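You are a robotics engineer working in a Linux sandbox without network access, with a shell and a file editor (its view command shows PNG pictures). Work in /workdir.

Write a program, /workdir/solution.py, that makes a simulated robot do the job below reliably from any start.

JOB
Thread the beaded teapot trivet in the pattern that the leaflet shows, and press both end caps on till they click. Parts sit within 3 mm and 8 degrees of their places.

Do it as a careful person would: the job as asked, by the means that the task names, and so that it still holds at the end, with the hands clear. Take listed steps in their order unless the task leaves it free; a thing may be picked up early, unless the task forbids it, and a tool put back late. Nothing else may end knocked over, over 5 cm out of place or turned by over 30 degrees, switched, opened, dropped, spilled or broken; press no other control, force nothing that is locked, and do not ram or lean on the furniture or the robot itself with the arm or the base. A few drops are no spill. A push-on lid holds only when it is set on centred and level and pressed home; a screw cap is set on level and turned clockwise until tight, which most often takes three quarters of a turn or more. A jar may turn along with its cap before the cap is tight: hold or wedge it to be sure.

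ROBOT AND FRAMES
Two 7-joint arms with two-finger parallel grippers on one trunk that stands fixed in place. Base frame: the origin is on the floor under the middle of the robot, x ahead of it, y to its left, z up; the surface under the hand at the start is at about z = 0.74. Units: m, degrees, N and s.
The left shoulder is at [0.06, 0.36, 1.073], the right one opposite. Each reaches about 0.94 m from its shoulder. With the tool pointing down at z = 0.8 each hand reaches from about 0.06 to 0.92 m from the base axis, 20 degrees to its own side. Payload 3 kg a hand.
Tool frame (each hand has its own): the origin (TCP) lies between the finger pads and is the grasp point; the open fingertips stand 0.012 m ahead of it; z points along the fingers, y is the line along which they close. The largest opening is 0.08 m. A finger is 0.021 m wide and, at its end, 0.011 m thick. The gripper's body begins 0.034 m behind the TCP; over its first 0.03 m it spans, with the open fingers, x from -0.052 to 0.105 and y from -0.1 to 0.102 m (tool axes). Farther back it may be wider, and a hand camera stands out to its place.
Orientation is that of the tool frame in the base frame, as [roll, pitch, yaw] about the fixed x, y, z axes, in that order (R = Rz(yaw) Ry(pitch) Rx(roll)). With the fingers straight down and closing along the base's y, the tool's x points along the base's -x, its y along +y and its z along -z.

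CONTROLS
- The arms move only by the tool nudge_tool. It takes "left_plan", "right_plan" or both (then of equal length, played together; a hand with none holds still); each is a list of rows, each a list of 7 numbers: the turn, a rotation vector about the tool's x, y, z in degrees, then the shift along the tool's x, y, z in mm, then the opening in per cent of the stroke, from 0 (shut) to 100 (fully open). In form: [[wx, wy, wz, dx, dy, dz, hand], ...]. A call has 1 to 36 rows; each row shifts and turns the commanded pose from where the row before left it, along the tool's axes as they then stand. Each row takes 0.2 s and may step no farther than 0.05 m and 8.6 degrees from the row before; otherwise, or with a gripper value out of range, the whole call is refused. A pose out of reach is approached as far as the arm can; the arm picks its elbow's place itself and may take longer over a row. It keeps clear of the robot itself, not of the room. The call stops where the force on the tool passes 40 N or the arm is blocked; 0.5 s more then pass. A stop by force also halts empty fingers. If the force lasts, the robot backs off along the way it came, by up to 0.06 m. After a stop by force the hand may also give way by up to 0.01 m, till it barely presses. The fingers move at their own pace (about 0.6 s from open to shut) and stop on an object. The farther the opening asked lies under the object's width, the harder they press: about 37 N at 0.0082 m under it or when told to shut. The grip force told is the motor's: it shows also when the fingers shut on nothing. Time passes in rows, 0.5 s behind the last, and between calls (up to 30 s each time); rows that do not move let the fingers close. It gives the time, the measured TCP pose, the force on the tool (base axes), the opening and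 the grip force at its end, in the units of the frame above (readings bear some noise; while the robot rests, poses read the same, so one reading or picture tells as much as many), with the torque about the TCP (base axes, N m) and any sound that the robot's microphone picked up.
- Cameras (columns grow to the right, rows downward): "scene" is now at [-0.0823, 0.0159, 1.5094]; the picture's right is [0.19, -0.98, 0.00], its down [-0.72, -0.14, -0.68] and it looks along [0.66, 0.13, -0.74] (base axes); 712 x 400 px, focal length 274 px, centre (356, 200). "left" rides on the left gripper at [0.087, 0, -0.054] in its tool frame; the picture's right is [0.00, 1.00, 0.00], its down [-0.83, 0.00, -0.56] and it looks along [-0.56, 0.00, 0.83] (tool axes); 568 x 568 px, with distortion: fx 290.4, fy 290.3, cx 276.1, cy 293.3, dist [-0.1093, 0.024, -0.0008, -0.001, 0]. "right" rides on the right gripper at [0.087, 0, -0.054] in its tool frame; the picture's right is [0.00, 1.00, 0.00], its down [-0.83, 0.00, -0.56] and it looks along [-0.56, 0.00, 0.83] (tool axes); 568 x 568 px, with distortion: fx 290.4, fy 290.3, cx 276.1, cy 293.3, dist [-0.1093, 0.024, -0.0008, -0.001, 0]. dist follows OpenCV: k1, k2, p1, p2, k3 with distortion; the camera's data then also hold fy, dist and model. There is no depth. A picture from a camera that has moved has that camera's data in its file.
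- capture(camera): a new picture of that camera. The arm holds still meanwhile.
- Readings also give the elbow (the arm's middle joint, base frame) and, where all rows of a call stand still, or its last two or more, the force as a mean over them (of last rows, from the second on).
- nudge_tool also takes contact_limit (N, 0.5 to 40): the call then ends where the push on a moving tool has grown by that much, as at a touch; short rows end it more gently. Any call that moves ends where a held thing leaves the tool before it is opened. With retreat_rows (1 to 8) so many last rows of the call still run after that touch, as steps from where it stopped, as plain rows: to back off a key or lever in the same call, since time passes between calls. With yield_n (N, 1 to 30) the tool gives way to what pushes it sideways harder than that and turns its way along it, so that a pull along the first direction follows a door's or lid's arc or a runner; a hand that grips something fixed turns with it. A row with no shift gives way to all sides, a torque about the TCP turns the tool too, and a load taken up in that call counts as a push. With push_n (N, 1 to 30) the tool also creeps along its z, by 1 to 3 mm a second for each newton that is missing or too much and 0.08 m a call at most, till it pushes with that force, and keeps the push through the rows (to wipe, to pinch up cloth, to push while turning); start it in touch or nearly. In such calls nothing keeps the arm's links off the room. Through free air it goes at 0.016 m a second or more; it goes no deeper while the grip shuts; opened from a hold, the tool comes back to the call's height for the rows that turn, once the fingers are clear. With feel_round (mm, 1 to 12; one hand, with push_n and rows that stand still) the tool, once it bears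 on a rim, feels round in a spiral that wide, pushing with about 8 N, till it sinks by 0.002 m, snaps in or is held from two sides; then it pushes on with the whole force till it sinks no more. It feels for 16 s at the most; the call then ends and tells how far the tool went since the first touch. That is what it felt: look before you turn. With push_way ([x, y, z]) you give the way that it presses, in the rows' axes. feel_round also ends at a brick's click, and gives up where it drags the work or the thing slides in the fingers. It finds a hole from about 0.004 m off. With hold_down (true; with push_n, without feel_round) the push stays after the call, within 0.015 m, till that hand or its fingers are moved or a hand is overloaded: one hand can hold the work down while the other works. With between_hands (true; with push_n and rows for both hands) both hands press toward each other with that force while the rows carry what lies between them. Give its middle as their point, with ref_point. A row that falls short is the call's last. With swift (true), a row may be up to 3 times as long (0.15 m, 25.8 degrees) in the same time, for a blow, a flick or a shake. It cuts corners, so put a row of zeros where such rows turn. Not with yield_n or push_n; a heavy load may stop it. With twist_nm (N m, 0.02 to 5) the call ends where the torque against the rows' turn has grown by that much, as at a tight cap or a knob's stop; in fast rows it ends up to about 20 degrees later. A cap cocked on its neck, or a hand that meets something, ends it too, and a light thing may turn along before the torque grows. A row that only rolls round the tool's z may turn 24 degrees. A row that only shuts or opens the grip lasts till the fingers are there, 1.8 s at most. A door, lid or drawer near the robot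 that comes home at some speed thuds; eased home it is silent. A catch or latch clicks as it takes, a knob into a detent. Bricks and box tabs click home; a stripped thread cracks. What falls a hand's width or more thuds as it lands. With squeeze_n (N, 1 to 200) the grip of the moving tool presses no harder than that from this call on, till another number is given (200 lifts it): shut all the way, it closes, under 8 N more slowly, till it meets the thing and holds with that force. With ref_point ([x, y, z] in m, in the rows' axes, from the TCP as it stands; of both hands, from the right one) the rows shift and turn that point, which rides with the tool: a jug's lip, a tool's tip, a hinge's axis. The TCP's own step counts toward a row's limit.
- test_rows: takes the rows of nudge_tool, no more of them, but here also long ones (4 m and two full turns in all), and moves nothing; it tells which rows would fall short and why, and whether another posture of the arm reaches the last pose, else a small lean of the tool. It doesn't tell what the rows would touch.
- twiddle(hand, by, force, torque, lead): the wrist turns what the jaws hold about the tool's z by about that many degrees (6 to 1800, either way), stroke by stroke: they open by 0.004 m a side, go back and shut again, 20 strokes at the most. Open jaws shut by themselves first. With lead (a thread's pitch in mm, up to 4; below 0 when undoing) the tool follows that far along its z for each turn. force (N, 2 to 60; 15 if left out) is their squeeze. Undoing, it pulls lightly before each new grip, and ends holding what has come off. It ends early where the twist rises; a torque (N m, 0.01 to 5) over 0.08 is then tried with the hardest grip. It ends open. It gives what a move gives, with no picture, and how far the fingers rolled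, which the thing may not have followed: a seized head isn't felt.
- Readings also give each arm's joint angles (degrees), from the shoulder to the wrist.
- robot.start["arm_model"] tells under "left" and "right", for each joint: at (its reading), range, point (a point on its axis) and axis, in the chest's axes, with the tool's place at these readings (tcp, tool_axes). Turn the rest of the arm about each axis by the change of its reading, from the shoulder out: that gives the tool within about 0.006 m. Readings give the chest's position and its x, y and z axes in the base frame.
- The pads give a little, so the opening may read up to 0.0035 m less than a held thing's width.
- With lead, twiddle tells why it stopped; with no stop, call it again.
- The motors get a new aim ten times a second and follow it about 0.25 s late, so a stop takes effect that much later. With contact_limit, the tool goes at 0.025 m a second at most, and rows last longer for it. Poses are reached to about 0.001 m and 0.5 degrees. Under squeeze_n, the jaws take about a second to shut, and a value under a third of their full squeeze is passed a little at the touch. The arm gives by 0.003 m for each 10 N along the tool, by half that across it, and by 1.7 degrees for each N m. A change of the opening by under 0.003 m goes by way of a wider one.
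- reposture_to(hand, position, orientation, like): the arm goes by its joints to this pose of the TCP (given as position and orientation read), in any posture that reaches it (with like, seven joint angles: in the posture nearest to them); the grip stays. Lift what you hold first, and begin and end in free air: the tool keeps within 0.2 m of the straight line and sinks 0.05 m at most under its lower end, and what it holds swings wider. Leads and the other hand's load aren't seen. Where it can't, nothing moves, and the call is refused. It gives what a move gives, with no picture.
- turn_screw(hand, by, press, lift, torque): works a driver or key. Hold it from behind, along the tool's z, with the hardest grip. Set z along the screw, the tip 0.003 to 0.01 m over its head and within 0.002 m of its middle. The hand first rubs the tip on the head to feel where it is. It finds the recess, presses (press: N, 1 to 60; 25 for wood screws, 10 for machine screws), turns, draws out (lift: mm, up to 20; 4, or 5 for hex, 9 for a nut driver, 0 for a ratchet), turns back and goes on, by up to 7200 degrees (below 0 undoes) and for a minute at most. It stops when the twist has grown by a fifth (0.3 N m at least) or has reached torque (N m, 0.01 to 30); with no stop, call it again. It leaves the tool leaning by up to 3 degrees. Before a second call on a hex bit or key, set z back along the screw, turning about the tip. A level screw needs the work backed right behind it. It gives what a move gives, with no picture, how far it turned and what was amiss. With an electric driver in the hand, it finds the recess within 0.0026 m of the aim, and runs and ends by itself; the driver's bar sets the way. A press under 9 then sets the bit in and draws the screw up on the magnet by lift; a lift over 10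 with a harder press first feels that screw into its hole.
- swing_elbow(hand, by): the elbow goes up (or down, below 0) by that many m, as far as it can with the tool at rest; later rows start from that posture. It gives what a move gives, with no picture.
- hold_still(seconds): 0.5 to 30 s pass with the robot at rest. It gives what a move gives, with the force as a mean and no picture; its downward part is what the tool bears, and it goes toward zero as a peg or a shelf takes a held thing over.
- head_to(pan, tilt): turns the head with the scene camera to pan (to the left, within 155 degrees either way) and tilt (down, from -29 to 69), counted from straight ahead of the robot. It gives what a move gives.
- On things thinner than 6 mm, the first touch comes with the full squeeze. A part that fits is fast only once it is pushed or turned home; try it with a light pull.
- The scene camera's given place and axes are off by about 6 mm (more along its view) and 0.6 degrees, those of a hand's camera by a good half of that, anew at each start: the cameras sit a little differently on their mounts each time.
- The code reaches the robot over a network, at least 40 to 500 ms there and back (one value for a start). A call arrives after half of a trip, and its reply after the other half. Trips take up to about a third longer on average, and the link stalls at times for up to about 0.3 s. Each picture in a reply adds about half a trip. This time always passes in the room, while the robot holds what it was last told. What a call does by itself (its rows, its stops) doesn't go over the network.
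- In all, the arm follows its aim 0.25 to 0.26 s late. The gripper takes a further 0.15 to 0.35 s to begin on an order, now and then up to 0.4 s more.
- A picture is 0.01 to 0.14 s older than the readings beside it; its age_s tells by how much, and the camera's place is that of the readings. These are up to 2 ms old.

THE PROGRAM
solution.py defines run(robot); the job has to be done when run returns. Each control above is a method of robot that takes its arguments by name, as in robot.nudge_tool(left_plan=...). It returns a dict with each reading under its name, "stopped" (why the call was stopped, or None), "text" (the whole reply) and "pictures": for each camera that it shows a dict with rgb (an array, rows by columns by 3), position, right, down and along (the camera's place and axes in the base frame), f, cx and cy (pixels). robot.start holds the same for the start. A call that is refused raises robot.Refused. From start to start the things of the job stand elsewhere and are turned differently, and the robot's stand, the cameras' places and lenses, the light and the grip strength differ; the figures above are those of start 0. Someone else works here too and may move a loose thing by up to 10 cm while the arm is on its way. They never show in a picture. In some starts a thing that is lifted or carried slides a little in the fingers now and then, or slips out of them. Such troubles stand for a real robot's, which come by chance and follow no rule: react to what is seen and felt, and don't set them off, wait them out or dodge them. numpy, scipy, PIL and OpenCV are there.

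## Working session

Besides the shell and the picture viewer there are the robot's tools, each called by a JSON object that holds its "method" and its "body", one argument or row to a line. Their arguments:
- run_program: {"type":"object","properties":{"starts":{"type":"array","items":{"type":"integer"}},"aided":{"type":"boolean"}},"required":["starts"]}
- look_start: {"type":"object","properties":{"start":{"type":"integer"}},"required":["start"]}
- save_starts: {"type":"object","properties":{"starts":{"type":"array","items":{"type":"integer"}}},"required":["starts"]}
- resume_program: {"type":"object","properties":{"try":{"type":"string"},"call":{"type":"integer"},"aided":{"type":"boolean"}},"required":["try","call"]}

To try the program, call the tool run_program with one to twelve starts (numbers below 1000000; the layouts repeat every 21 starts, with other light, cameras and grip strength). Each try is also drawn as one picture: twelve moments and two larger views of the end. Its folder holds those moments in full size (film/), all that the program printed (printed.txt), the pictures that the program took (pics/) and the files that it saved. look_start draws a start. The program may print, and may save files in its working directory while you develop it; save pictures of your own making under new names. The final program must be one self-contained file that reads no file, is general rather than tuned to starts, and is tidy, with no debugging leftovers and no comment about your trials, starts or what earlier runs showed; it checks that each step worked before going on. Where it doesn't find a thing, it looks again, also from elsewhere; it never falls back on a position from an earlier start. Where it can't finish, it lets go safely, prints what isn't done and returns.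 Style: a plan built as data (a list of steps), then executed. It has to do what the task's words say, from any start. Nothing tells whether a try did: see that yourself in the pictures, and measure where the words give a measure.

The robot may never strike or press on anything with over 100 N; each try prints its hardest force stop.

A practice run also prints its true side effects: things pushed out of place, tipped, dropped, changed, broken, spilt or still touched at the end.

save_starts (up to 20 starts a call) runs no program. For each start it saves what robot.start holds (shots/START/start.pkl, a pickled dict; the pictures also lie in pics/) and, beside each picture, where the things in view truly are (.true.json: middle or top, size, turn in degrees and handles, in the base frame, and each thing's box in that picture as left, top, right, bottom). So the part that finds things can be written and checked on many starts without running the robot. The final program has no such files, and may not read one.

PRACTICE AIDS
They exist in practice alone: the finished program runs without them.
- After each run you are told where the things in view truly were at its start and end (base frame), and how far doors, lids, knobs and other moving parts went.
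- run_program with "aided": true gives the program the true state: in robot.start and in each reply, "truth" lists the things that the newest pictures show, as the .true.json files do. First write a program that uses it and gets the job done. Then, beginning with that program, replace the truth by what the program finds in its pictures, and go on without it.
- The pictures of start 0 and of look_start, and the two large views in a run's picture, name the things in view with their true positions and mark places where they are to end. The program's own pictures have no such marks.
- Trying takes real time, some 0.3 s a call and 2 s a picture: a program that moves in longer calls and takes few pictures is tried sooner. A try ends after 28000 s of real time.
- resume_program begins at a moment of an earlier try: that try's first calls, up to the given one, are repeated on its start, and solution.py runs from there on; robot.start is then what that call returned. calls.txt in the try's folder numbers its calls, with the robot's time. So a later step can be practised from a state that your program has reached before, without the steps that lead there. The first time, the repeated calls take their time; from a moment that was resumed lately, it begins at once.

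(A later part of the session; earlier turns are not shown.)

```bash
cd /workdir; cat src/g_grip.py
```

```text
# ---------------------------------------------------------------- choosing grips and places

LEANS = np.array(list(product((0, -8, 8, -15, 15, -22, 22, -28, 28, 36, 44), (0, -7, 7, -14, 14))), float)
YAWS = np.arange(-200.0, 111.0, 10.0)  # of the left hand; the right hand's are their mirror image
THREAD_YAW = -90.0
IMPOSSIBLE = 50.0
FINGER_SPARES = ((0.014, 0.0), (0.007, 0.5))  # how much wider than a part the fingers open, and the cost
LIFTS = (0, 0.0015, 0.003, 0.005)
CARRY_STEP, CLIMB_STEP = 0.015, 0.022
ANY_ELBOW, ELBOW_UP = (-30, 0, 30), (-3, 3)
LYING_TOP = 0.780
# The wrist as rounded slabs: whether one turns with the hand, from where to where it runs along the arm and
# along the wrist's hinge (toward the robot's middle), and half its thickness.
WRIST_SHAPES = [(True, (0.0, 0.088), (-0.056, 0.046), 0.050), (False, (-0.10, 0.0), (0.030, 0.132), 0.049),
                (False, (-0.30, -0.13), (-0.060, 0.110), 0.058)]
BOX_CORNERS = np.array(list(product((0, 1), repeat=3)))


@dataclass(eq=False)
class Grip:
    """Where a hand takes a part or sets it down, and from what height above that it may come fast."""
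    arm: Arm
    pose: np.ndarray
    opening: float
    cost: float
    hover: float = 0.06

    @property
    def above(self):
        return shifted(self.pose, UP * self.hover)

    @property
    def leans(self):
        return np.abs(self.pose[4:]).max() > 3


def room_above_floor(world, poses, boxes):
    """How far the hand could sink before it is too near the board or the table; or go on before the leaflet."""
    corners = boxes[:, BOX_CORNERS, np.arange(3)].reshape(-1, 3)
    points = poses[:, None, :3] + corners @ tool_axes(poses).transpose(0, 2, 1)
    floor = np.where(on_board(world.board, points, -0.001), BOARD_Z, TABLE_Z) + np.where(corners[:, 2] > 0, 0.0012, 0.004)
    return np.minimum(points[..., 2] - floor, world.board[0] + LEAFLET_X - 0.005 - points[..., 0]).min(1)


def room_for_boxes(poses, boxes, obstacles):
    """How far boxes that ride with the hand stay clear of spheres."""
    obstacles = obstacles[np.linalg.norm(obstacles[:, None, :3] - poses[:, :3], axis=-1).min(1) < 0.22]
    local = ((obstacles[:, :3] - poses[:, None, :3]) @ tool_axes(poses)).astype(np.float32)
    room = np.ones(len(poses))
    for low, high in boxes.astype(np.float32):
        outside = np.maximum(np.maximum(low - local, local - high), 0)
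        gaps = np.sqrt(np.einsum("nmi,nmi->nm", outside, outside)) - obstacles[:, 3]
        room = np.minimum(room, gaps.min(1, initial=1.0))
    return room


def room_for_wrist(arm, poses, obstacles, swivel):
    """How far the wrist and the forearm stay clear of spheres, and above all that lies on the board."""
    wrist, forearm, outward = arm.posture(poses, swivel)
    inward = arm.side * np.cross(tool_axes(poses)[..., 2], outward)
    tall = obstacles[obstacles[:, 2] + obstacles[:, 3] > LYING_TOP]
    offsets = tall[:, :3] - wrist[:, None]
    room = wrist[:, 2] + np.minimum(0.132 * inward[:, 2], -0.056 * inward[:, 2]) - 0.05 - LYING_TOP
    for in_hand, (start, end), (outer, inner), radius in WRIST_SHAPES:
        way = outward if in_hand else forearm
        along, aside, off = (dot(offsets, axis[:, None]) for axis in (way, inward, np.cross(way, inward)))
        radial = np.maximum(np.hypot(along - along.clip(start, end), off) - radius, 0)
        room = np.minimum(room, (np.hypot(radial, aside - aside.clip(outer, inner)) - tall[:, 3]).min(1))
    return room


def room_for_arm(arm, poses, boxes, obstacles, swivels=ANY_ELBOW):
    """How far the hand and the arm stay clear of spheres, with the elbow swung aside by any of these angles."""
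    return np.min([room_for_boxes(poses, boxes, obstacles)]
                  + [room_for_wrist(arm, poses, obstacles, swivel) for swivel in swivels], axis=0)


@dataclass
class Site:
    """What a hand has to mind round a part of some width.  Its body must also keep off the spheres `own`."""
    world: World
    arm: Arm
    width: float
    obstacles: np.ndarray
    swivels: tuple = ELBOW_UP
    own: np.ndarray = field(default_factory=lambda: np.zeros((0, 4)))
    leniency: float = 0.0

    def in_reach(self, poses):
        return self.arm.reaches(poses, -self.leniency) & self.arm.reaches(shifted(poses, UP * 0.17), -self.leniency)

    def strain(self, poses, opening):
        """What it costs that poses leave little room or reach; more than IMPOSSIBLE where they leave none."""
        boxes = hand_boxes(opening, self.width)
        hand = np.minimum(room_for_boxes(poses, boxes, self.obstacles), room_for_boxes(poses, boxes[6:], self.own))
        wrist = np.min([room_for_wrist(self.arm, poses, self.obstacles, swivel) for swivel in self.swivels], axis=0)
        reach = self.arm.max_span - self.arm.joints(poses)[1]
        rooms = np.column_stack([hand, wrist, reach, room_above_floor(self.world, poses, boxes)])
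        lack = np.maximum(-rooms - self.leniency, 0).sum(1)
        return np.maximum((0.004, 0.012, 0.012, 0) - rooms, 0) @ (500, 120, 60, 0) + 3000 * lack + IMPOSSIBLE * (lack > 0)

    def best(self, poses, costs):
        """The cheapest of these poses that the arm reaches with room for its open fingers, or None."""
        order = np.argsort(costs)
        order = order[self.in_reach(poses[order])]
        best = Grip(self.arm, None, 0.0, IMPOSSIBLE)
        for spare, extra in FINGER_SPARES:
            for batch in np.array_split(order, len(order) // 48 + 1):
                if not len(batch) or costs[batch[0]] + extra >= best.cost:
                    break
                total = costs[batch] + extra + self.strain(poses[batch], self.width + spare)
                if total.min() < best.cost:
                    best = Grip(self.arm, poses[batch[total.argmin()]], self.width + spare, total.min())
        if best.pose is None:
            return None
        boxes = hand_boxes(best.opening)
        while best.hover < 0.15 and room_for_arm(self.arm, best.above[None], boxes, self.obstacles, self.swivels)[0] < 0.007:
            best.hover += 0.03
        return best


def tilts_after(part, axes):
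    """For hands with these axes round a part: its tilt once the hand has taken each of the leans."""
    ups = tool_axes(np.column_stack([np.zeros((len(LEANS), 4)), LEANS]))[:, 2]
    cosines = (part.axes[:, 2] @ axes) @ ups.T
    return np.degrees(np.arccos(np.clip(cosines if part.kind is CAP else np.abs(cosines), -1, 1)))


def awkwardness(world, arm, poses):
    """What it costs that the hand is turned and leans, that the arm is parked, and that such grips have failed."""
    costs = np.abs(poses[:, 3:] - (arm.side * THREAD_YAW, 0, 0)) @ (0.003, 0.02, 0.04) + 0.4 * arm.parked
    for earlier in (grip for grip in world.failed if grip.arm is arm):
        costs += 2 * np.exp(-np.sum(((poses - earlier.pose) / (0.015, 0.015, 0.015, 25, 25, 25)) ** 2, axis=1))
    return costs


def bar_grips(site, bar, may_lean):
    """Poses of a hand across a bar, with their costs."""
    way = bar.axes[:, 0]
    yaws = np.degrees(np.arctan2(way[1], way[0])) + np.arange(-360, 361, 180)
    pitches = np.unique(LEANS[:, 0]) if may_lean else (0,)
    offsets = np.unique(np.outer((0, 0.02, 0.04, 0.055, 0.066, 0.073) if may_lean else (0, 0.02, 0.04), (1, -1)))
    yaw, pitch, offset, lift = np.array(list(product(yaws, pitches, offsets, LIFTS))).T
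    poses = np.column_stack([bar.centre + offset[:, None] * way + lift[:, None] * UP, yaw, pitch, 0 * yaw])
    poses[:, :3] -= (0.014 - bar.upright_size / 2) * tool_axes(poses)[..., 2]
    return poses, 20 * np.abs(offset) + 200 * lift + awkwardness(site.world, site.arm, poses)


def round_grips(site, part, may_lean):
    """Poses of a hand round a bead or cap, with their costs.  Leaning ones are bred from the best of a draw."""
    depth = 0.0055 if part.kind is CAP else 0.003

    def grips(choices):
        """A choice is yaw, pitch and roll, and where the part's middle lies on the pads."""
        poses = np.column_stack([np.tile(part.centre, (len(choices), 1)), choices[:, :3] * (site.arm.side, 1, 1)])
        axes = tool_axes(poses)
        poses[:, :3] -= choices[:, 3:4] * axes[..., 0] + choices[:, 4:] * axes[..., 2]
        brink = np.maximum(np.abs(choices[:, 3:]) - (0.005, 0.0085), 0).sum(1)
        return poses, (200 * np.hypot(choices[:, 3], choices[:, 4] - depth) + 500 * brink + awkwardness(site.world, site.arm, poses)
                       + 0.04 * tilts_after(part, axes)[:, LEANS[:, 1] == 0].min(1))

    upright = np.array([(yaw, 0, 0, 0, depth + lift) for yaw, lift in product(YAWS, LIFTS) if depth + lift < 0.0086])
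    if not may_lean:
        return grips(upright)
    random = np.random.default_rng(len(site.world.failed))
    low, high = np.array([(-200, -30, -22, -0.007, depth), (110, 55, 22, 0.007, 0.013)])
    choices = np.vstack([upright, random.uniform(low, high, (20000, 5))])
    for spread in (0.08, 0.04, 0.02, 0.01, 0.005):
        choices = choices[site.in_reach(grips(choices)[0])][:1500]
        if not len(choices):
            break
        poses, costs = grips(choices)
        choices = choices[np.argsort(costs + site.strain(poses, site.width + FINGER_SPARES[-1][0]))[:40]]
        offspring = choices + random.normal(0, spread, (14, *choices.shape)) * (high - low)
        choices = np.vstack([choices, *offspring.clip(low, high)])
    return grips(np.vstack([upright, choices]))


def thread_pose(world, arm, step, held, height):
    """The pose that has a held part over its place on the rods, with the hand at this height."""
    pose = np.array([0, 0, 0, arm.side * THREAD_YAW + world.frame[2], 0, 0])
    pose[:3] = world.seated(step).centre - tool_axes(pose) @ held
    return at_height(pose, height)


def threading_arms(world, arms):
    """The arms that reach all the rods with ease."""
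    poses = np.array([[*rod_point(world.frame, rod, z), 0, 0, 0] for rod in (0, 3) for z in (0.868, TRAVEL_Z)])
    able = [arm for arm in arms if arm.reaches(poses + [0, 0, 0, arm.side * THREAD_YAW, 0, 0], spare=0.02).all()]
    return able or [min(arms, key=lambda arm: np.linalg.norm(arm.shoulder[:2] - world.frame[:2]))]


def site_of(world, arm, part, obstacles):
    site = Site(world, arm, part.grip_width, obstacles)
    if part.kind.shape == "bar":
        site.own = part.spheres(0.001)
    return site


def choose_grip(world, arms, part, obstacles, may_lean):
    """The best grip of any of these arms on a part, or None."""
    best = None
    for leaning in (False, True)[:1 + may_lean]:
        sites = [site_of(world, arm, part, obstacles) for arm in arms]
        grips = [site.best(*(bar_grips if part.kind.shape == "bar" else round_grips)(site, part, leaning)) for site in sites]
        best = min(filter(None, grips), key=lambda grip: grip.cost, default=None)
        if best is not None and best.cost < 1.5 and part.is_upright:
            break
    return best


def direct_grip(world, arms, part, obstacles):
    """A grip with which a part can go straight on to the rods, or None."""
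    return choose_grip(world, threading_arms(world, arms), part, obstacles, False) if part.is_upright else None


def same_grip(world, grip, before, part):
    """A grip that was chosen for a part as it was seen before, on that part as it is seen now; or None."""
    turn = 0.0
    if part.kind.shape == "bar":
        turn = np.degrees(np.arcsin(np.cross(before.axes[:, 0], part.axes[:, 0])[2] * np.sign(before.axes[:, 0] @ part.axes[:, 0])))
    offset = Rotation.from_euler("z", turn, degrees=True).apply(grip.pose[:3] - before.centre)
    site = site_of(world, grip.arm, part, world.obstacles(part))
    site.leniency = 0.001
    return site.best(np.array([[*(part.centre + offset), *(grip.pose[3:] + (turn, 0, 0))]]), np.zeros(1))


def fingertip_poses(points, angles):
    """Poses with these angles in which the lowest edge of the shut fingers is at these points."""
    poses = np.column_stack([points, angles])
    axes = tool_axes(poses)
    poses[:, :3] -= FINGERTIP * axes[..., 2] - 0.0085 * np.sign(axes[:, 2:, 0].round(3)) * axes[..., 0]
    return poses


def choose_drag(world, arms, bar):
    """Where a fingertip presses on a bar that no hand can grip, and the shift that brings it within reach; or None."""
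    obstacles, body = world.obstacles(bar), bar.spheres(0)
    standing = obstacles[obstacles[:, 2] > BOARD_Z + 0.001]
    tree, options = KDTree(standing[:, :2]), []
    for way in circle(UP, 16):
        for shift in np.arange(0.02, 0.101, 0.02)[:, None] * way:
            moved = Part(bar.kind, bar.centre + shift, bar.axes)
            distance, nearest = tree.query((body[:, :3] + shift)[:, :2])
            if (distance - standing[nearest, 3]).min() < 0.005 or not on_board(world.board, moved.centre, 0.015):
                break
            grip = choose_grip(world, arms, moved, obstacles, True)
            far = min(np.linalg.norm(arm.shoulder - moved.centre) for arm in arms)
            options.append((20 * far + 10 * np.linalg.norm(shift) + (grip.cost if grip else 8), shift))
    for _, shift in sorted(options, key=lambda option: option[0]):
        touches = []
        for arm in arms:
            offset, *angles = np.array(list(product(np.linspace(-0.06, 0.06, 7), arm.side * YAWS, range(-28, 45, 4), (0,)))).T
            top = bar.centre + offset[:, None] * bar.axes[:, 0] + UP * bar.upright_size / 2
            poses, site = fingertip_poses(top, np.column_stack(angles)), Site(world, arm, -0.007, obstacles)
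            keep = site.in_reach(poses) & site.in_reach(shifted(poses, shift))
            poses, costs = poses[keep], 10 * np.abs(offset[keep])
            if len(poses):
                costs += awkwardness(world, arm, poses) + sum(site.strain(shifted(poses, shift * k), 0.0) for k in (0.5, 1))
                touches.append(site.best(poses, costs))
        if any(touches):
            return min(filter(None, touches), key=lambda touch: touch.cost), shift
    return None


def carried(held, pose):
    """A part that is given in the tool frame, with the hand at this pose."""
    axes = tool_axes(pose)
    return Part(held.kind, pose[:3] + axes @ held.centre, axes @ held.axes)


def choose_spot(world, arms, arm, held, avoid=()):
    """Where and how to set a held part down, as upright as can be and easy to take from there; or None."""
    obstacles = np.concatenate([world.obstacles(None, finished=True), spheres(avoid, 0.03)])
    tree = KDTree(obstacles[:, :2])
    spots = plane_grid(world.board - BOARD_HALF + 0.03, world.board + BOARD_HALF - 0.029, 0.0, 0.015).reshape(-1, 3)
    tilts = tilts_after(held, np.eye(3)) + 0.05 * np.abs(LEANS[:, 1])
    reach = np.linspace(-1, 1, 9)[:, None] * (BAR_LENGTH / 2 - 0.008) if held.kind.shape == "bar" else np.zeros((1, 1))
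    for number in np.argsort(tilts)[:12]:
        poses, costs = [], []
        for yaw in arm.side * YAWS[2::3]:
            if held.kind.shape == "bar":
                yaw = round(yaw / 30) * 30
            pose = np.array([0, 0, 0, yaw, *LEANS[number]])
            part = carried(held, pose)
            points = (spots[:, None] + reach * part.axes[:, 0])[..., :2]
            distance, nearest = tree.query(points)
            free = (distance - obstacles[nearest, 3]).min(1) - held.kind.width / 2
            edge = (BOARD_HALF - np.abs(points - world.board)).min((1, 2))
            place = spots - part.centre + UP * (BOARD_Z + part.upright_size / 2 + 0.003)
            cost = (30 * np.maximum(0.03 - free, 0) + 15 * np.maximum(0.09 - edge, 0) + 0.002 * abs(yaw - arm.pose[3])
                    + 2 * np.linalg.norm(place[:, :2] - arm.pose[:2], axis=1))
            usable = (free > 0.008) & (edge > 0.025)
            poses.append(np.column_stack([place, np.tile(pose[3:], (len(place), 1))])[usable])
            costs.append(cost[usable])
        poses, costs = np.concatenate(poses), np.concatenate(costs)
        lying = poses[:, :3] + tool_axes(poses) @ held.centre
        handy = np.any([other.reaches(np.column_stack([lying, np.tile([other.side * THREAD_YAW, 0, 0], (len(lying), 1))]), 0.025)
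                        for other in threading_arms(world, arms)], axis=0)
        costs += 5 * ~handy
        fallback = None
        for _ in range(25):
            spot = Site(world, arm, held.grip_width_in_hand, obstacles, ANY_ELBOW).best(poses, costs)
            if spot is None:
                break
            part = carried(held, spot.pose)
            part.axes = bar_axes(unit(part.axes[:, 0] * [1, 1, 0])) if held.kind.shape == "bar" else np.eye(3)
            again = direct_grip(world, arms, part, obstacles)
            if again is not None and again.cost < 1.6:
                return spot
            fallback = fallback or spot
            keep = (np.linalg.norm(poses[:, :3] - spot.pose[:3], axis=1) > 0.025) | (np.abs(poses[:, 3] - spot.pose[3]) > 100)
            poses, costs = poses[keep], costs[keep]
        if fallback is not None:
            return fallback
    return None


def low_path(world, arm, held, goal, lowest):
    """Poses that take a held part to a pose, slowly and as low as can be, so that it stays near if it slips."""
    half = np.abs(held.axes) @ held.size / 2
    droop = 0.01 + 0.4 * (half[0] + abs(held.centre[0])) if held.kind.shape == "bar" else 0.0
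    boxes = np.concatenate([hand_boxes(arm.gap), [[held.centre - half, held.centre + half + droop * UP]]])
    obstacles = world.obstacles(None)
    change = goal - arm.pose
    count = int(max(np.linalg.norm(change[:2]) / CARRY_STEP, np.abs(change[3:]).sum() / 7.5)) + 2
    for wait in (0, count):  # rows before the hand turns; near the end of its reach it has to come in first
        rows = np.arange(count + wait)
        shares = np.repeat([rows / rows[-1], np.maximum(rows - wait, 0) / (count - 1)], 3, axis=0).T
        track = arm.pose + shares * change
        needed = np.full(len(track), lowest)
        for height in np.arange(lowest, 0.99, 0.01):
            poses = at_height(track, height)
            free = (room_for_arm(arm, poses, boxes, obstacles) > 0.008) & (room_above_floor(world, poses, boxes[:-1]) > 0)
            needed[~free] = height + 0.01
        needed[-1] = goal[2] if goal[2] > 0.89 else max(needed[-1], goal[2])
        track[:, 2] = (needed - CLIMB_STEP * np.abs(rows[:, None] - rows)).max(1)
        if arm.reaches(track, spare=-0.003, least_bend=5).all():
            break
    note('path', len(track), wait, np.round(track[:, 2] * 1000).astype(int))
    return np.vstack([arm.line_to(track[0], CLIMB_STEP)[:-1], track, track[-1]])
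```

```bash
cd /workdir; sed -n 1,260p src/h_job.py
```

```text
# ---------------------------------------------------------------- doing the job

# Views of one half of the board: x and y from its middle, yaw, pitch and distance (for the left hand).
SURVEY = [(0.02, 0.24, 0, 12, 0.30), (0.0, 0.22, -85, 0, 0.29), (0.0, 0.24, -165, 0, 0.27), (0.0, 0.22, 60, 5, 0.27),
          (0.15, 0.10, -10, -10, 0.24), (-0.08, 0.06, -30, 15, 0.27)]
SEARCH = [(0.20, 0.28, -20, 15, 0.22), (0.20, 0.05, -60, 10, 0.22), (0.05, 0.04, -100, 0, 0.24),
          (-0.10, 0.10, -120, 0, 0.24), (-0.10, 0.34, -60, 0, 0.24), (0.08, 0.42, 20, 0, 0.26)]
ROD_VIEWS = (-50, 45, -130)
ATTEMPTS = 8


class Job:
    """The robot's skills for this job; each raises Trouble where it did not work."""

    def __init__(self, robot):
        self.robot = robot
        self.arms = [Arm(robot, "left"), Arm(robot, "right")]
        self.world = None
        self.held = None  # the part in the hand, in the tool frame
        self.board_colour = {}
        self.not_found = set()
        self.offered = None  # the last step whose part was lowered to the rods

    # ------------------------------------------------------------ looking

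    def use(self, arm):
        for other in self.arms:
            if other is not arm:
                self.arm = other
                other.park()
        self.arm = arm
        return arm

    def look(self):
        view = self.arm.look()
        self.board_colour[self.arm] = view.balance(self.world.board, self.board_colour.get(self.arm))
        view.blockers = [self.world.trivet_box()]
        return view

    def look_from(self, pose):
        self.arm.opening = STROKE
        self.arm.travel(pose)
        return self.look()

    def sweep(self, arm, stations):
        self.use(arm)
        poses = [arm.viewpoint(np.array([*(self.world.board + (x, arm.side * y)), BOARD_Z]), arm.side * yaw, pitch, distance, 0.95)
                 for x, y, yaw, pitch, distance in stations]
        return [self.look_from(pose) for pose in poses if pose is not None]

    def find_board(self):
        views = [View(picture) for picture in self.robot.start["pictures"].values()]
        for pan in (0, 25, -25, None):
            board = find_board(views, 0.004)
            if board is not None:
                self.world = World(board)
                return
            if pan is not None:
                self.robot.head_to(pan=pan, tilt=45)
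                views.append(View(self.robot.capture(camera="scene")["pictures"]["scene"]))
        raise Trouble("the work board is not in sight")

    def survey(self):
        """Looks the board over with each hand, finds how the cameras sit, and then where everything is."""
        world, views = self.world, []
        for arm in reversed(self.arms):
            own, sightings = [], []
            for stations in (SURVEY, SEARCH):
                new = self.sweep(arm, stations)
                own += new
                sightings += [s for view in new for s in find_round_parts(view, world.board, world.in_jig, BEAD_KINDS)]
                if (mount := calibrate(sightings, world.board)) is not None:
                    break
            else:
                raise Trouble(f"the {arm.name} camera sees too few beads")
            arm.mount = mount
            note('mount', arm.name, mount * 1000, len(sightings))
            for view in own:
                view.set_mount(mount)
            views += own
        board = find_board(views, 0.002)
        if board is None:
            raise Trouble("the work board is not in sight")
        self.world = World(board)
        self.find_rods(0.008)
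        for view in views:
            view.blockers = [self.world.trivet_box()]
        self.world.notice(views)
        note_world(self.world)

    def rod_view(self, yaw, height, slant=22):
        """A picture of the rods, or of what is on them at this height."""
        arm = self.arm
        pose = arm.viewpoint(np.array([*self.world.frame[:2], height]), arm.side * yaw, 0, 0.19, slant=slant)
        if pose is None:
            raise Trouble("the rods are out of reach")
        view = self.look_from(pose)
        view.blockers = []
        return view

    def find_rods(self, search):
        world = self.world
        if self.arm not in threading_arms(world, self.arms):
            self.use(threading_arms(world, self.arms)[0])
        frame = fit_frame([self.rod_view(yaw, 0.84) for yaw in ROD_VIEWS], world.frame, world.covered(), search)
        if frame is None:
            raise Trouble("the rods are not where the jig should hold them")
        world.frame = frame

    def close_views(self, point, count):
        """Up to so many poses from which a camera sees a place from near by, each from another side."""
        world = self.world
        obstacles = world.obstacles(None)
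        for arm in sorted(self.arms, key=lambda arm: np.linalg.norm(arm.shoulder - point)):
            choices = np.array(list(product(arm.side * YAWS[::2], (0, -15, 15, -30, 30), (0.15, 0.19, 0.24), (0.4, 0.6))))
            poses = np.column_stack([np.zeros((len(choices), 3)), choices[:, :2], np.zeros(len(choices))])
            axes = tool_axes(poses)
            sights = np.column_stack([-choices[:, 3], 0 * choices[:, 3], np.sqrt(1 - choices[:, 3] ** 2)])
            rays = np.einsum("nij,nj->ni", axes, sights)
            poses[:, :3] = point - rays * choices[:, 2:3] - axes @ CAMERA_PLACE
            usable = (arm.reaches(poses, 0.005) & arm.reaches(at_height(poses, TRAVEL_Z), 0.005) & (poses[:, 2] > 0.80)
                      & (rays[:, 2] < -0.55) & ~crosses_box(point, point - rays * 0.25, world.trivet_box() + [[-0.01], [0.01]]))
            poses, rays, costs = poses[usable], rays[usable], 8 * choices[usable, 2] - rays[usable, 2]
            chosen = []
            while len(chosen) < count and len(poses) and costs.min() < 5:
                best = costs.argmin()
                if room_for_arm(arm, poses[best][None], hand_boxes(STROKE), obstacles)[0] > 0.012:
                    chosen.append(poses[best])
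                    costs = costs + 3 * np.maximum(1 - angle_between(rays, rays[best]) / 70, 0)
                costs[best] = np.inf
            if chosen:
                return arm, sorted(chosen, key=lambda pose: pose[3])
        raise Trouble("a part lies where no camera gets near it")

    def look_round(self, point):
        arm, poses = self.close_views(point, 3)
        self.use(arm)
        views = [self.look_from(pose) for pose in poses]
        self.world.notice(views)
        return views

    def inspect(self, part):
        """Looks at a part from several sides, to be sure of its place and of how it lies."""
        part.inspected = True
        views = self.look_round(part.centre)
        part.inspected = True
        if part in self.world.parts and part.kind.shape != "bar":
            part.judge_axis(views)
            note('inspected', part.kind.name, part.centre, part.axes[:, 2], part.tilt, part.trust)

    def search(self, kind):
        """Looks for missing parts of a kind: where one was last known, at doubtful ones, then all over the board."""
        world = self.world
        note('search', kind.name)
        if kind in world.last_place:
            with suppress(Trouble):
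                self.look_round(world.last_place.pop(kind))
        arms = sorted(self.arms, key=lambda arm: arm.parked)
        for sweep in [None, *product((SEARCH, SURVEY), arms)]:
            if sweep is not None:
                world.notice(self.sweep(sweep[1], sweep[0]))
            for part in sorted(world.parts, key=lambda p: -p.trust):
                if part.kind is kind and part.trust <= 0.9 and not part.inspected and kind in world.missing():
                    self.inspect(part)
            if kind not in world.missing():
                self.not_found.discard(kind)
                return
        self.not_found.add(kind)

    def take_stock(self, needed=None):
        """Searches for whatever is missing; again for a kind that was not found before, once it is needed."""
        for kind in self.world.missing():
            if kind not in self.not_found or kind is needed and not self.world.loose(kind):
                self.search(kind)
        if needed is not None and not self.world.loose(needed):
            raise DeadEnd(f"no {needed.name} is to be found")

    def look_at_held(self):
        """Measures how the part sits in the fingers, and objects if it has moved too far to be threaded."""
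        held = self.held
        view = self.look()
        view.blockers = []
        centre, axes = view.from_tool(held.centre), view.tool_axes @ held.axes
        if held.kind.shape == "bar":
            holes = sight_holes(view, held.kind, centre, axes, 0.003)
            if holes:
                centre, axes, holes = fit_bar(held.kind, centre, axes, holes, np.array([0.002, 0.0005, 0.001, 2.0, 1.0]))
            steady = len(holes) >= 2 and angle_between(axes[:, 2], UP) < 2.5
            note('held bar', held.centre * 1000, (view.to_tool(centre) - held.centre) * 1000, len(holes), angle_between(axes[:, 2], UP), axes[:, 0])
        else:
            sighting = fit_outline(view, held.kind, centre)
            distance = (centre - view.place) @ sighting.ray
            if held.kind is CAP:
                axis, score = cap_axis(centre, [view])
                level = score < 12
            else:
                axis, score = bead_axis(held.kind, view.place + sighting.ray * distance, [view])
                level = score < 0.25 or angle_between(axis, UP) < 20
            steady = (level and sighting.support > 0.6 and sighting.miss(centre) < 0.002
                      and abs(sighting.distance / distance - 0.96) < 0.08 and blob_score(view, held.kind, sighting.point) > 0.1)
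            note('held', held.kind.name, held.centre * 1000, 'miss', round(sighting.miss(centre) * 1000, 2), np.array([sighting.distance / distance, sighting.support, blob_score(view, held.kind, sighting.point), angle_between(axis, UP), score]))
            centre = view.place + sighting.ray * distance
        if not steady:
            raise Trouble(f"the {held.kind.name} has moved in the fingers")
        held.centre = view.to_tool(centre)

    def is_seated(self, step, view):
        """Whether a picture shows the part of this step in its place."""
        part = self.world.seated(step)
        if part.kind.shape == "bar":
            heights = bar_end_heights(view, part.kind, self.world.frame, part.centre[2])
            note('bar ends', heights)
            return all(height is not None and height < 0.004 for height in heights)
        sighting = fit_outline(view, part.kind, part.centre)
        note('seat', step, (sighting.point - part.centre) * 1000, round(sighting.miss(part.centre) * 1000, 2), sighting.support, blob_score(view, part.kind, part.centre))
        return sighting.miss(part.centre) < 0.003 and blob_score(view, part.kind, sighting.point) > 0.2

    def confirm_seated(self, step):
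        for yaw in (-35, 10, -60):
            view = self.rod_view(yaw, seat_of(step), 35)
            note('refit', fit_frame([view], self.world.frame, self.world.covered(), 0.002))
            if self.is_seated(step, view):
                return True
        return False

    # ------------------------------------------------------------ handling loose parts

    def pick(self, part, grip):
        """Takes a part after a look from close above it; false if that look calls for another plan."""
        world, arm = self.world, self.use(grip.arm)
        for _ in range(3):
            before = Part(part.kind, part.centre, part.axes)
            arm.opening = grip.opening
            arm.travel(grip.above, grip.leans)
            view = self.look()
            world.notice([view])
            if part not in world.parts:
                return False
            if part.kind.shape != "bar" and not part.inspected:
                part.judge_axis([view])
                if part.kind is CAP or not part.is_upright or part.last_view is not view:
                    self.inspect(part)
                    return False
            grip = same_grip(world, grip, before, part)
            if grip is None:
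                return False
            if np.all(np.abs(arm.pose - at_height(grip.pose, arm.pose[2])) < (0.012, 0.012, 1, 9, 1, 1)):
                break
        else:
            raise Trouble(f"the {part.kind.name} keeps moving")
        note('pick', part.kind.name, part.centre, arm.name, grip.pose, grip.opening, round(grip.cost, 2), grip.hover, 'err', arm.error * 1000)
        world.failed.append(grip)
        arm.opening = grip.opening
        goal = arm.aim(grip.pose)
        arm.go(at_height(goal, arm.pose[2]), 0.008)
        if not arm.move(goal, 0.005, contact_limit=4) and arm.true_place()[2] > grip.pose[2] + 0.002:
            raise Trouble(f"the fingers met something on the way to the {part.kind.name}")
        arm.set_opening(0, FIRM if part.kind.shape == "bar" else GENTLE)
        note('gap', arm.gap)
```

```bash
cd /workdir; sed -n 260,510p src/h_job.py; cat dev/logger.py
```

```text
        note('gap', arm.gap)
        if not -0.004 < arm.gap - part.grip_width < 0.002:
            arm.set_opening(grip.opening)
            raise Trouble(f"the fingers did not close on the {part.kind.name}")
        axes = tool_axes(arm.pose)
        self.held = Part(part.kind, (part.centre - arm.true_place()) @ axes, axes.T @ part.axes)
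        self.held.square_in_hand()
        world.failed.remove(grip)
        world.parts.remove(part)
        return True

    def carry(self, goal):
        arm = self.arm
        for lowest in (0.80, 0.87, 0.94):
            arrived = arm.follow(low_path(self.world, arm, self.held, goal, lowest))
            if not self.holds():
                raise Trouble(f"the {self.held.kind.name} slipped out")
            if arrived:
                return
            if not arm.reply["stopped"]:
                arm.raise_elbow()
        raise Trouble(f"the {self.held.kind.name} could not be carried there")

    def release(self, opening):
        self.arm.set_opening(opening)
        self.held = None

    def holds(self):
        return self.held is not None and self.arm.gap > 0.008 and "left the tool" not in str(self.arm.reply["stopped"])

    def set_down(self):
        """Sets the held part down on a free spot, as upright as the hand can lean, and looks at it there."""
        world, arm, held = self.world, self.arm, self.held
        taken = []
        for last in (False, False, True):
            spot = choose_spot(world, self.arms, arm, held, taken)
            if spot is None:
                raise Trouble(f"there is no room for the {held.kind.name}")
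            note('spot', spot.pose, round(spot.cost, 2))
            self.carry(shifted(spot.pose, UP * 0.02))
            goal = arm.aim(spot.pose)
            if arm.move(shifted(goal, UP * 0.009), 0.005, contact_limit=6 if held.kind.shape == "bar" else 3) or last:
                break
            if not self.holds():
                raise Trouble(f"the {held.kind.name} slipped out")
            taken.append(spot.pose[:3])
        if not arm.reply["stopped"]:
            arm.move(shifted(goal, -UP * 0.006), 0.0015, contact_limit=5 if held.kind.shape == "bar" else 2.5)
        note('down', (arm.true_place() - spot.pose[:3]) * 1000, arm.reply['stopped'], arm.reading('contact_force'))
        self.release(spot.opening)
        part = carried(held, shifted(spot.pose, -UP * 0.003))
        part.settle()
        world.parts.append(part)
        arm.go(spot.above, 0.012)
        world.notice([self.look()])

    def drag(self, bar, touch, shift):
        """Slides a bar over the board under the tips of the shut fingers."""
        world, arm = self.world, self.use(touch.arm)
        note('drag', bar.kind.name, bar.centre, bar.axes[:, 0], arm.name, touch.pose, touch.cost, shift)
        world.failed.append(touch)
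        arm.opening = 0.0
        arm.travel(touch.above, touch.leans)
        place = bar.centre
        world.notice([self.look()])
        if bar not in world.parts or np.linalg.norm(bar.centre - place) > 0.004:
            return
        arm.move(arm.aim(shifted(touch.pose, bar.centre - place - UP * 0.004)), 0.004, contact_limit=2)
        note('touched', (arm.true_place() - touch.pose[:3]) * 1000, arm.reply['stopped'])
        if abs(arm.true_place()[2] - touch.pose[2]) > 0.004:
            raise Trouble(f"the fingers did not come to rest on the {bar.kind.name}")
        arm.push(3, shift)
        bar.centre = bar.centre + shift
        self.look_round(bar.centre)
        if np.linalg.norm(bar.centre - place) > 0.01:
            world.failed.remove(touch)

    def relocate(self, part, depth=0):
        """Moves a part to where it is easy to take; first a neighbour, if that is in the fingers' way."""
        world = self.world
        if part.kind.shape != "bar" and not part.inspected and not (on_board(world.board, part.centre) and part.is_upright):
            return self.inspect(part)
        if grip := choose_grip(world, self.arms, part, world.obstacles(part), True):
            return self.pick(part, grip) and self.set_down()
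        others = [other for other in world.parts if other is not part]
        if others and depth < 2 and (grip := choose_grip(world, self.arms, part, world.obstacles(None, loose=False), True)):
            boxes = hand_boxes(grip.opening, part.grip_width)
            return self.relocate(min(others, key=lambda other: room_for_boxes(grip.pose[None], boxes, other.spheres(0))[0]), depth + 1)
        if part.kind.shape == "bar" and (way := choose_drag(world, self.arms, part)):
            return self.drag(part, *way)
        raise DeadEnd(f"no hand gets at the {part.kind.name}")

    def is_awkward(self, part):
        """Whether the finished trivet would be in the way of taking a part, or it takes a leaning hand."""
        world = self.world
        if world.distance_to_rods(part) < 0.085:
            return direct_grip(world, self.arms, part, world.obstacles(part, finished=True)) is None
        obstacles = world.obstacles(None, finished=True, loose=False)
        return not part.is_upright or choose_grip(world, self.arms, part, obstacles, False) is None

    def make_room(self):
        """Moves the awkward parts to good places while the rods are still bare."""
        left = []
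        for _ in range(40):
            self.take_stock()
            part = next((part for part in self.world.all_loose() if part not in left and self.is_awkward(part)), None)
            if part is None:
                return
            try:
                self.relocate(part)
            except DeadEnd:
                left.append(part)

    def fetch(self, kind):
        """Ends with an upright part of this kind in a hand that reaches the rods."""
        world = self.world
        for _ in range(16):
            self.take_stock(kind)
            parts = world.loose(kind)
            grips = [(grip, part) for part in parts if (grip := direct_grip(world, self.arms, part, world.obstacles(part)))]
            if grips:
                grip, part = min(grips, key=lambda pair: pair[0].cost + 3 * world.distance_to_rods(pair[1]))
                if self.pick(part, grip):
                    return
            else:
                grips = [choose_grip(world, self.arms, part, world.obstacles(part), True) for part in parts]
                self.relocate(parts[np.argmin([grip.cost if grip else IMPOSSIBLE for grip in grips])])
        raise Trouble(f"no {kind.name} would stand upright within reach")

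    # ------------------------------------------------------------ building the trivet

    def bring_over_rods(self, step):
        """Fetches the part of a step, looks at it beside the rods, and holds it just above their tips."""
        kind, rod = PATTERN[step]
        self.fetch(kind)
        world, arm, held = self.world, self.arm, self.held
        height = (ROD_TIPS.max() if rod is None else ROD_TIPS[rod]) + 0.008 + kind.height / 2 + held.centre[2]
        aside = np.array([-0.054 if arm.pose[0] < world.frame[0] - 0.03 else 0.054, 0.0, 0.0])
        self.carry(shifted(thread_pose(world, arm, step, held.centre, height + 0.002), aside))
        for _ in range(2 if kind.shape == "bar" else 1):
            self.look_at_held()
            arm.go(arm.aim(thread_pose(world, arm, step, held.centre, height)), 0.012)

    def thread(self, step):
        """Lowers a part on to the rods and lets it slide home."""
        kind, rod = PATTERN[step]
        self.bring_over_rods(step)
        arm, held = self.arm, self.held
        tip = ROD_TIPS.min() if rod is None else ROD_TIPS[rod]
        height = max(0.874 if tip > 0.89 else 0.868, seat_of(step) + held.centre[2] + 0.0015)
        self.offered, arm.clicks = step, 0
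        arm.move(arm.aim(thread_pose(self.world, arm, step, held.centre, height)), 0.003, contact_limit=6 if rod is None else 4)
        entered = (ROD_TIPS.max() if rod is None else tip) - (arm.true_place()[2] - held.centre[2] - kind.height / 2)
        note('thread', step, round(entered * 1000, 1), arm.reply['stopped'], arm.reading('contact_force'))
        if entered < 0.006 and self.holds():
            raise Trouble(f"the {kind.name} did not go on")
        self.release(kind.width + 0.010)
        arm.rise(0.015)

    def fit(self, step):
        """One step of the leaflet, with a look to see that the part is in its place."""
        if self.offered == step:
            with suppress(Trouble):
                self.find_rods(0.004)
        if self.offered != step or not self.confirm_seated(step):
            self.offered = None
            self.thread(step)
            if not self.confirm_seated(step):
                raise Trouble(f"the {PATTERN[step][0].name} is not in its place")
        self.offered = None
        self.world.done = step + 1

    def press_cap(self, step):
        """Presses a cap home with the shut fingers, and listens for its click."""
        arm = self.arm
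        over = thread_pose(self.world, arm, step, np.zeros(3), seat_of(step) + CAP_PROFILE[-1, 1] + FINGERTIP)
        arm.opening = 0.0
        arm.travel(at_height(over, TRAVEL_Z))
        self.look()
        arm.move(arm.aim(shifted(over, -UP * 0.004)), 0.003, contact_limit=2)
        note('touch', (arm.true_place() - over[:3]) * 1000, arm.reading('contact_force'))
        if arm.true_place()[2] > over[2] + 0.005:
            raise Trouble("the end cap sits too high")
        arm.push(22, np.zeros(3))
        if not arm.clicks:
            raise Trouble("the end cap did not click")
        if not self.confirm_seated(step):
            raise DeadEnd("the end cap is not in its place")

    def recover(self):
        """Frees the hand after trouble: a part that it still holds is set down on the board."""
        arm = self.arm
        if self.held is not None and not self.holds():
            self.world.last_place[self.held.kind] = np.array([*arm.pose[:2], BOARD_Z + 0.01])
            self.held = None
        if self.held is not None:
            self.set_down()
        arm.rise(0.012)

    def retire(self):
        """Takes both hands clear of the work; what could not be set down on a good spot is lowered where it is."""
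        if self.holds():
            self.arm.move(at_height(self.arm.pose, TABLE_Z + FINGERTIP), 0.004, contact_limit=3)
            self.release(self.arm.gap + 0.012)
        for arm in sorted(self.arms, key=lambda arm: arm is not self.arm):
            arm.park()


def make_plan(job):
    """The job as a list of steps: what each achieves, and the skill and arguments that do it."""
    plan = [("find the work board", job.find_board, ()),
            ("find the rods and the parts", job.survey, ()),
            ("make room round the rods", job.make_room, ())]
    for step, (kind, rod) in enumerate(PATTERN):
        where = "all rods" if rod is None else f"rod {rod + 1}"
        plan.append((f"put the {kind.name} on {where} (part {step + 1} of {len(PATTERN)})", job.fit, (step,)))
        if kind is CAP:
            plan.append((f"press the {kind.name} on {where} till it clicks", job.press_cap, (step,)))
    return plan


def carry_out(job, skill, arguments):
    """Tries a step till it works; returns the last trouble if it never does."""
    trouble = None
    for _ in range(ATTEMPTS):
        try:
            if trouble is not None:
                job.recover()
            skill(*arguments)
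            return None
        except (Trouble, job.robot.Refused) as problem:
            trouble = problem
            note('TROUBLE', problem, job.arm.pose); print('T', job.world.done, str(problem)[:70])
            if isinstance(problem, DeadEnd):
                break
    return trouble


def run(robot):
    job = Job(robot)
    for name, skill, arguments in make_plan(job):
        trouble = carry_out(job, skill, arguments)
        if trouble is not None:
            print(f"Not done: could not {name}, nor any later step: {trouble}.")
            carry_out(job, job.recover, ())
            break
    else:
        print("The trivet is threaded and both end caps are on.")
    carry_out(job, job.retire, ())


# ---- development only: records every picture with the true state
import os as _os, pickle as _pickle, traceback as _tb, time as _time
_LOG = []
class _Proxy:
    def __init__(s, r): s._r = r; s.start = r.start; s.Refused = r.Refused; s.n = 0; s.last = r.start
    def __getattr__(s, name):
        f = getattr(s._r, name)
        def call(**kw):
            out = f(**kw); s.n += 1
            pics = out.get('pictures') or {}
            _LOG.append(dict(n=s.n, call=name, kw=kw, out={k: v for k, v in out.items() if k != 'pictures'},
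                             pics={c: {k: v for k, v in p.items() if k != 'rgb'} for c, p in pics.items()}))
            return out
        return call
_run = run
_NOTES = open('notes.txt', 'w')
def note(*a):
    with np.printoptions(precision=4, suppress=True, linewidth=200):
        print('[%d]' % _PX.n, *a, file=_NOTES, flush=True)
def note_world(w):
    note('WORLD', w.board, w.frame)
    for p in w.parts: note('   ', p.kind.name, p.centre, round(p.trust, 2), p.axes[:, 0] if p.kind.shape == 'bar' else '')
    if not _os.path.exists("world.pkl"): _pickle.dump(dict(board=w.board, frame=w.frame, parts=[(p.kind.name, p.centre, p.axes, p.trust) for p in w.parts]), open('world.pkl', 'wb'))
def run(robot):
    global _PX
    _PX = _Proxy(robot)
    t0 = _time.time()
    try:
        _run(_PX)
    except Exception:
        _tb.print_exc(); note(_tb.format_exc())
    finally:
        _pickle.dump(dict(start={k: v for k, v in robot.start.items()}, log=_LOG), open('log.pkl', 'wb'))
        print('calls', _PX.n, 'pics', sum(len(e['pics']) for e in _LOG), 'real s', round(_time.time() - t0), 'cpu', round(_time.process_time()))
```

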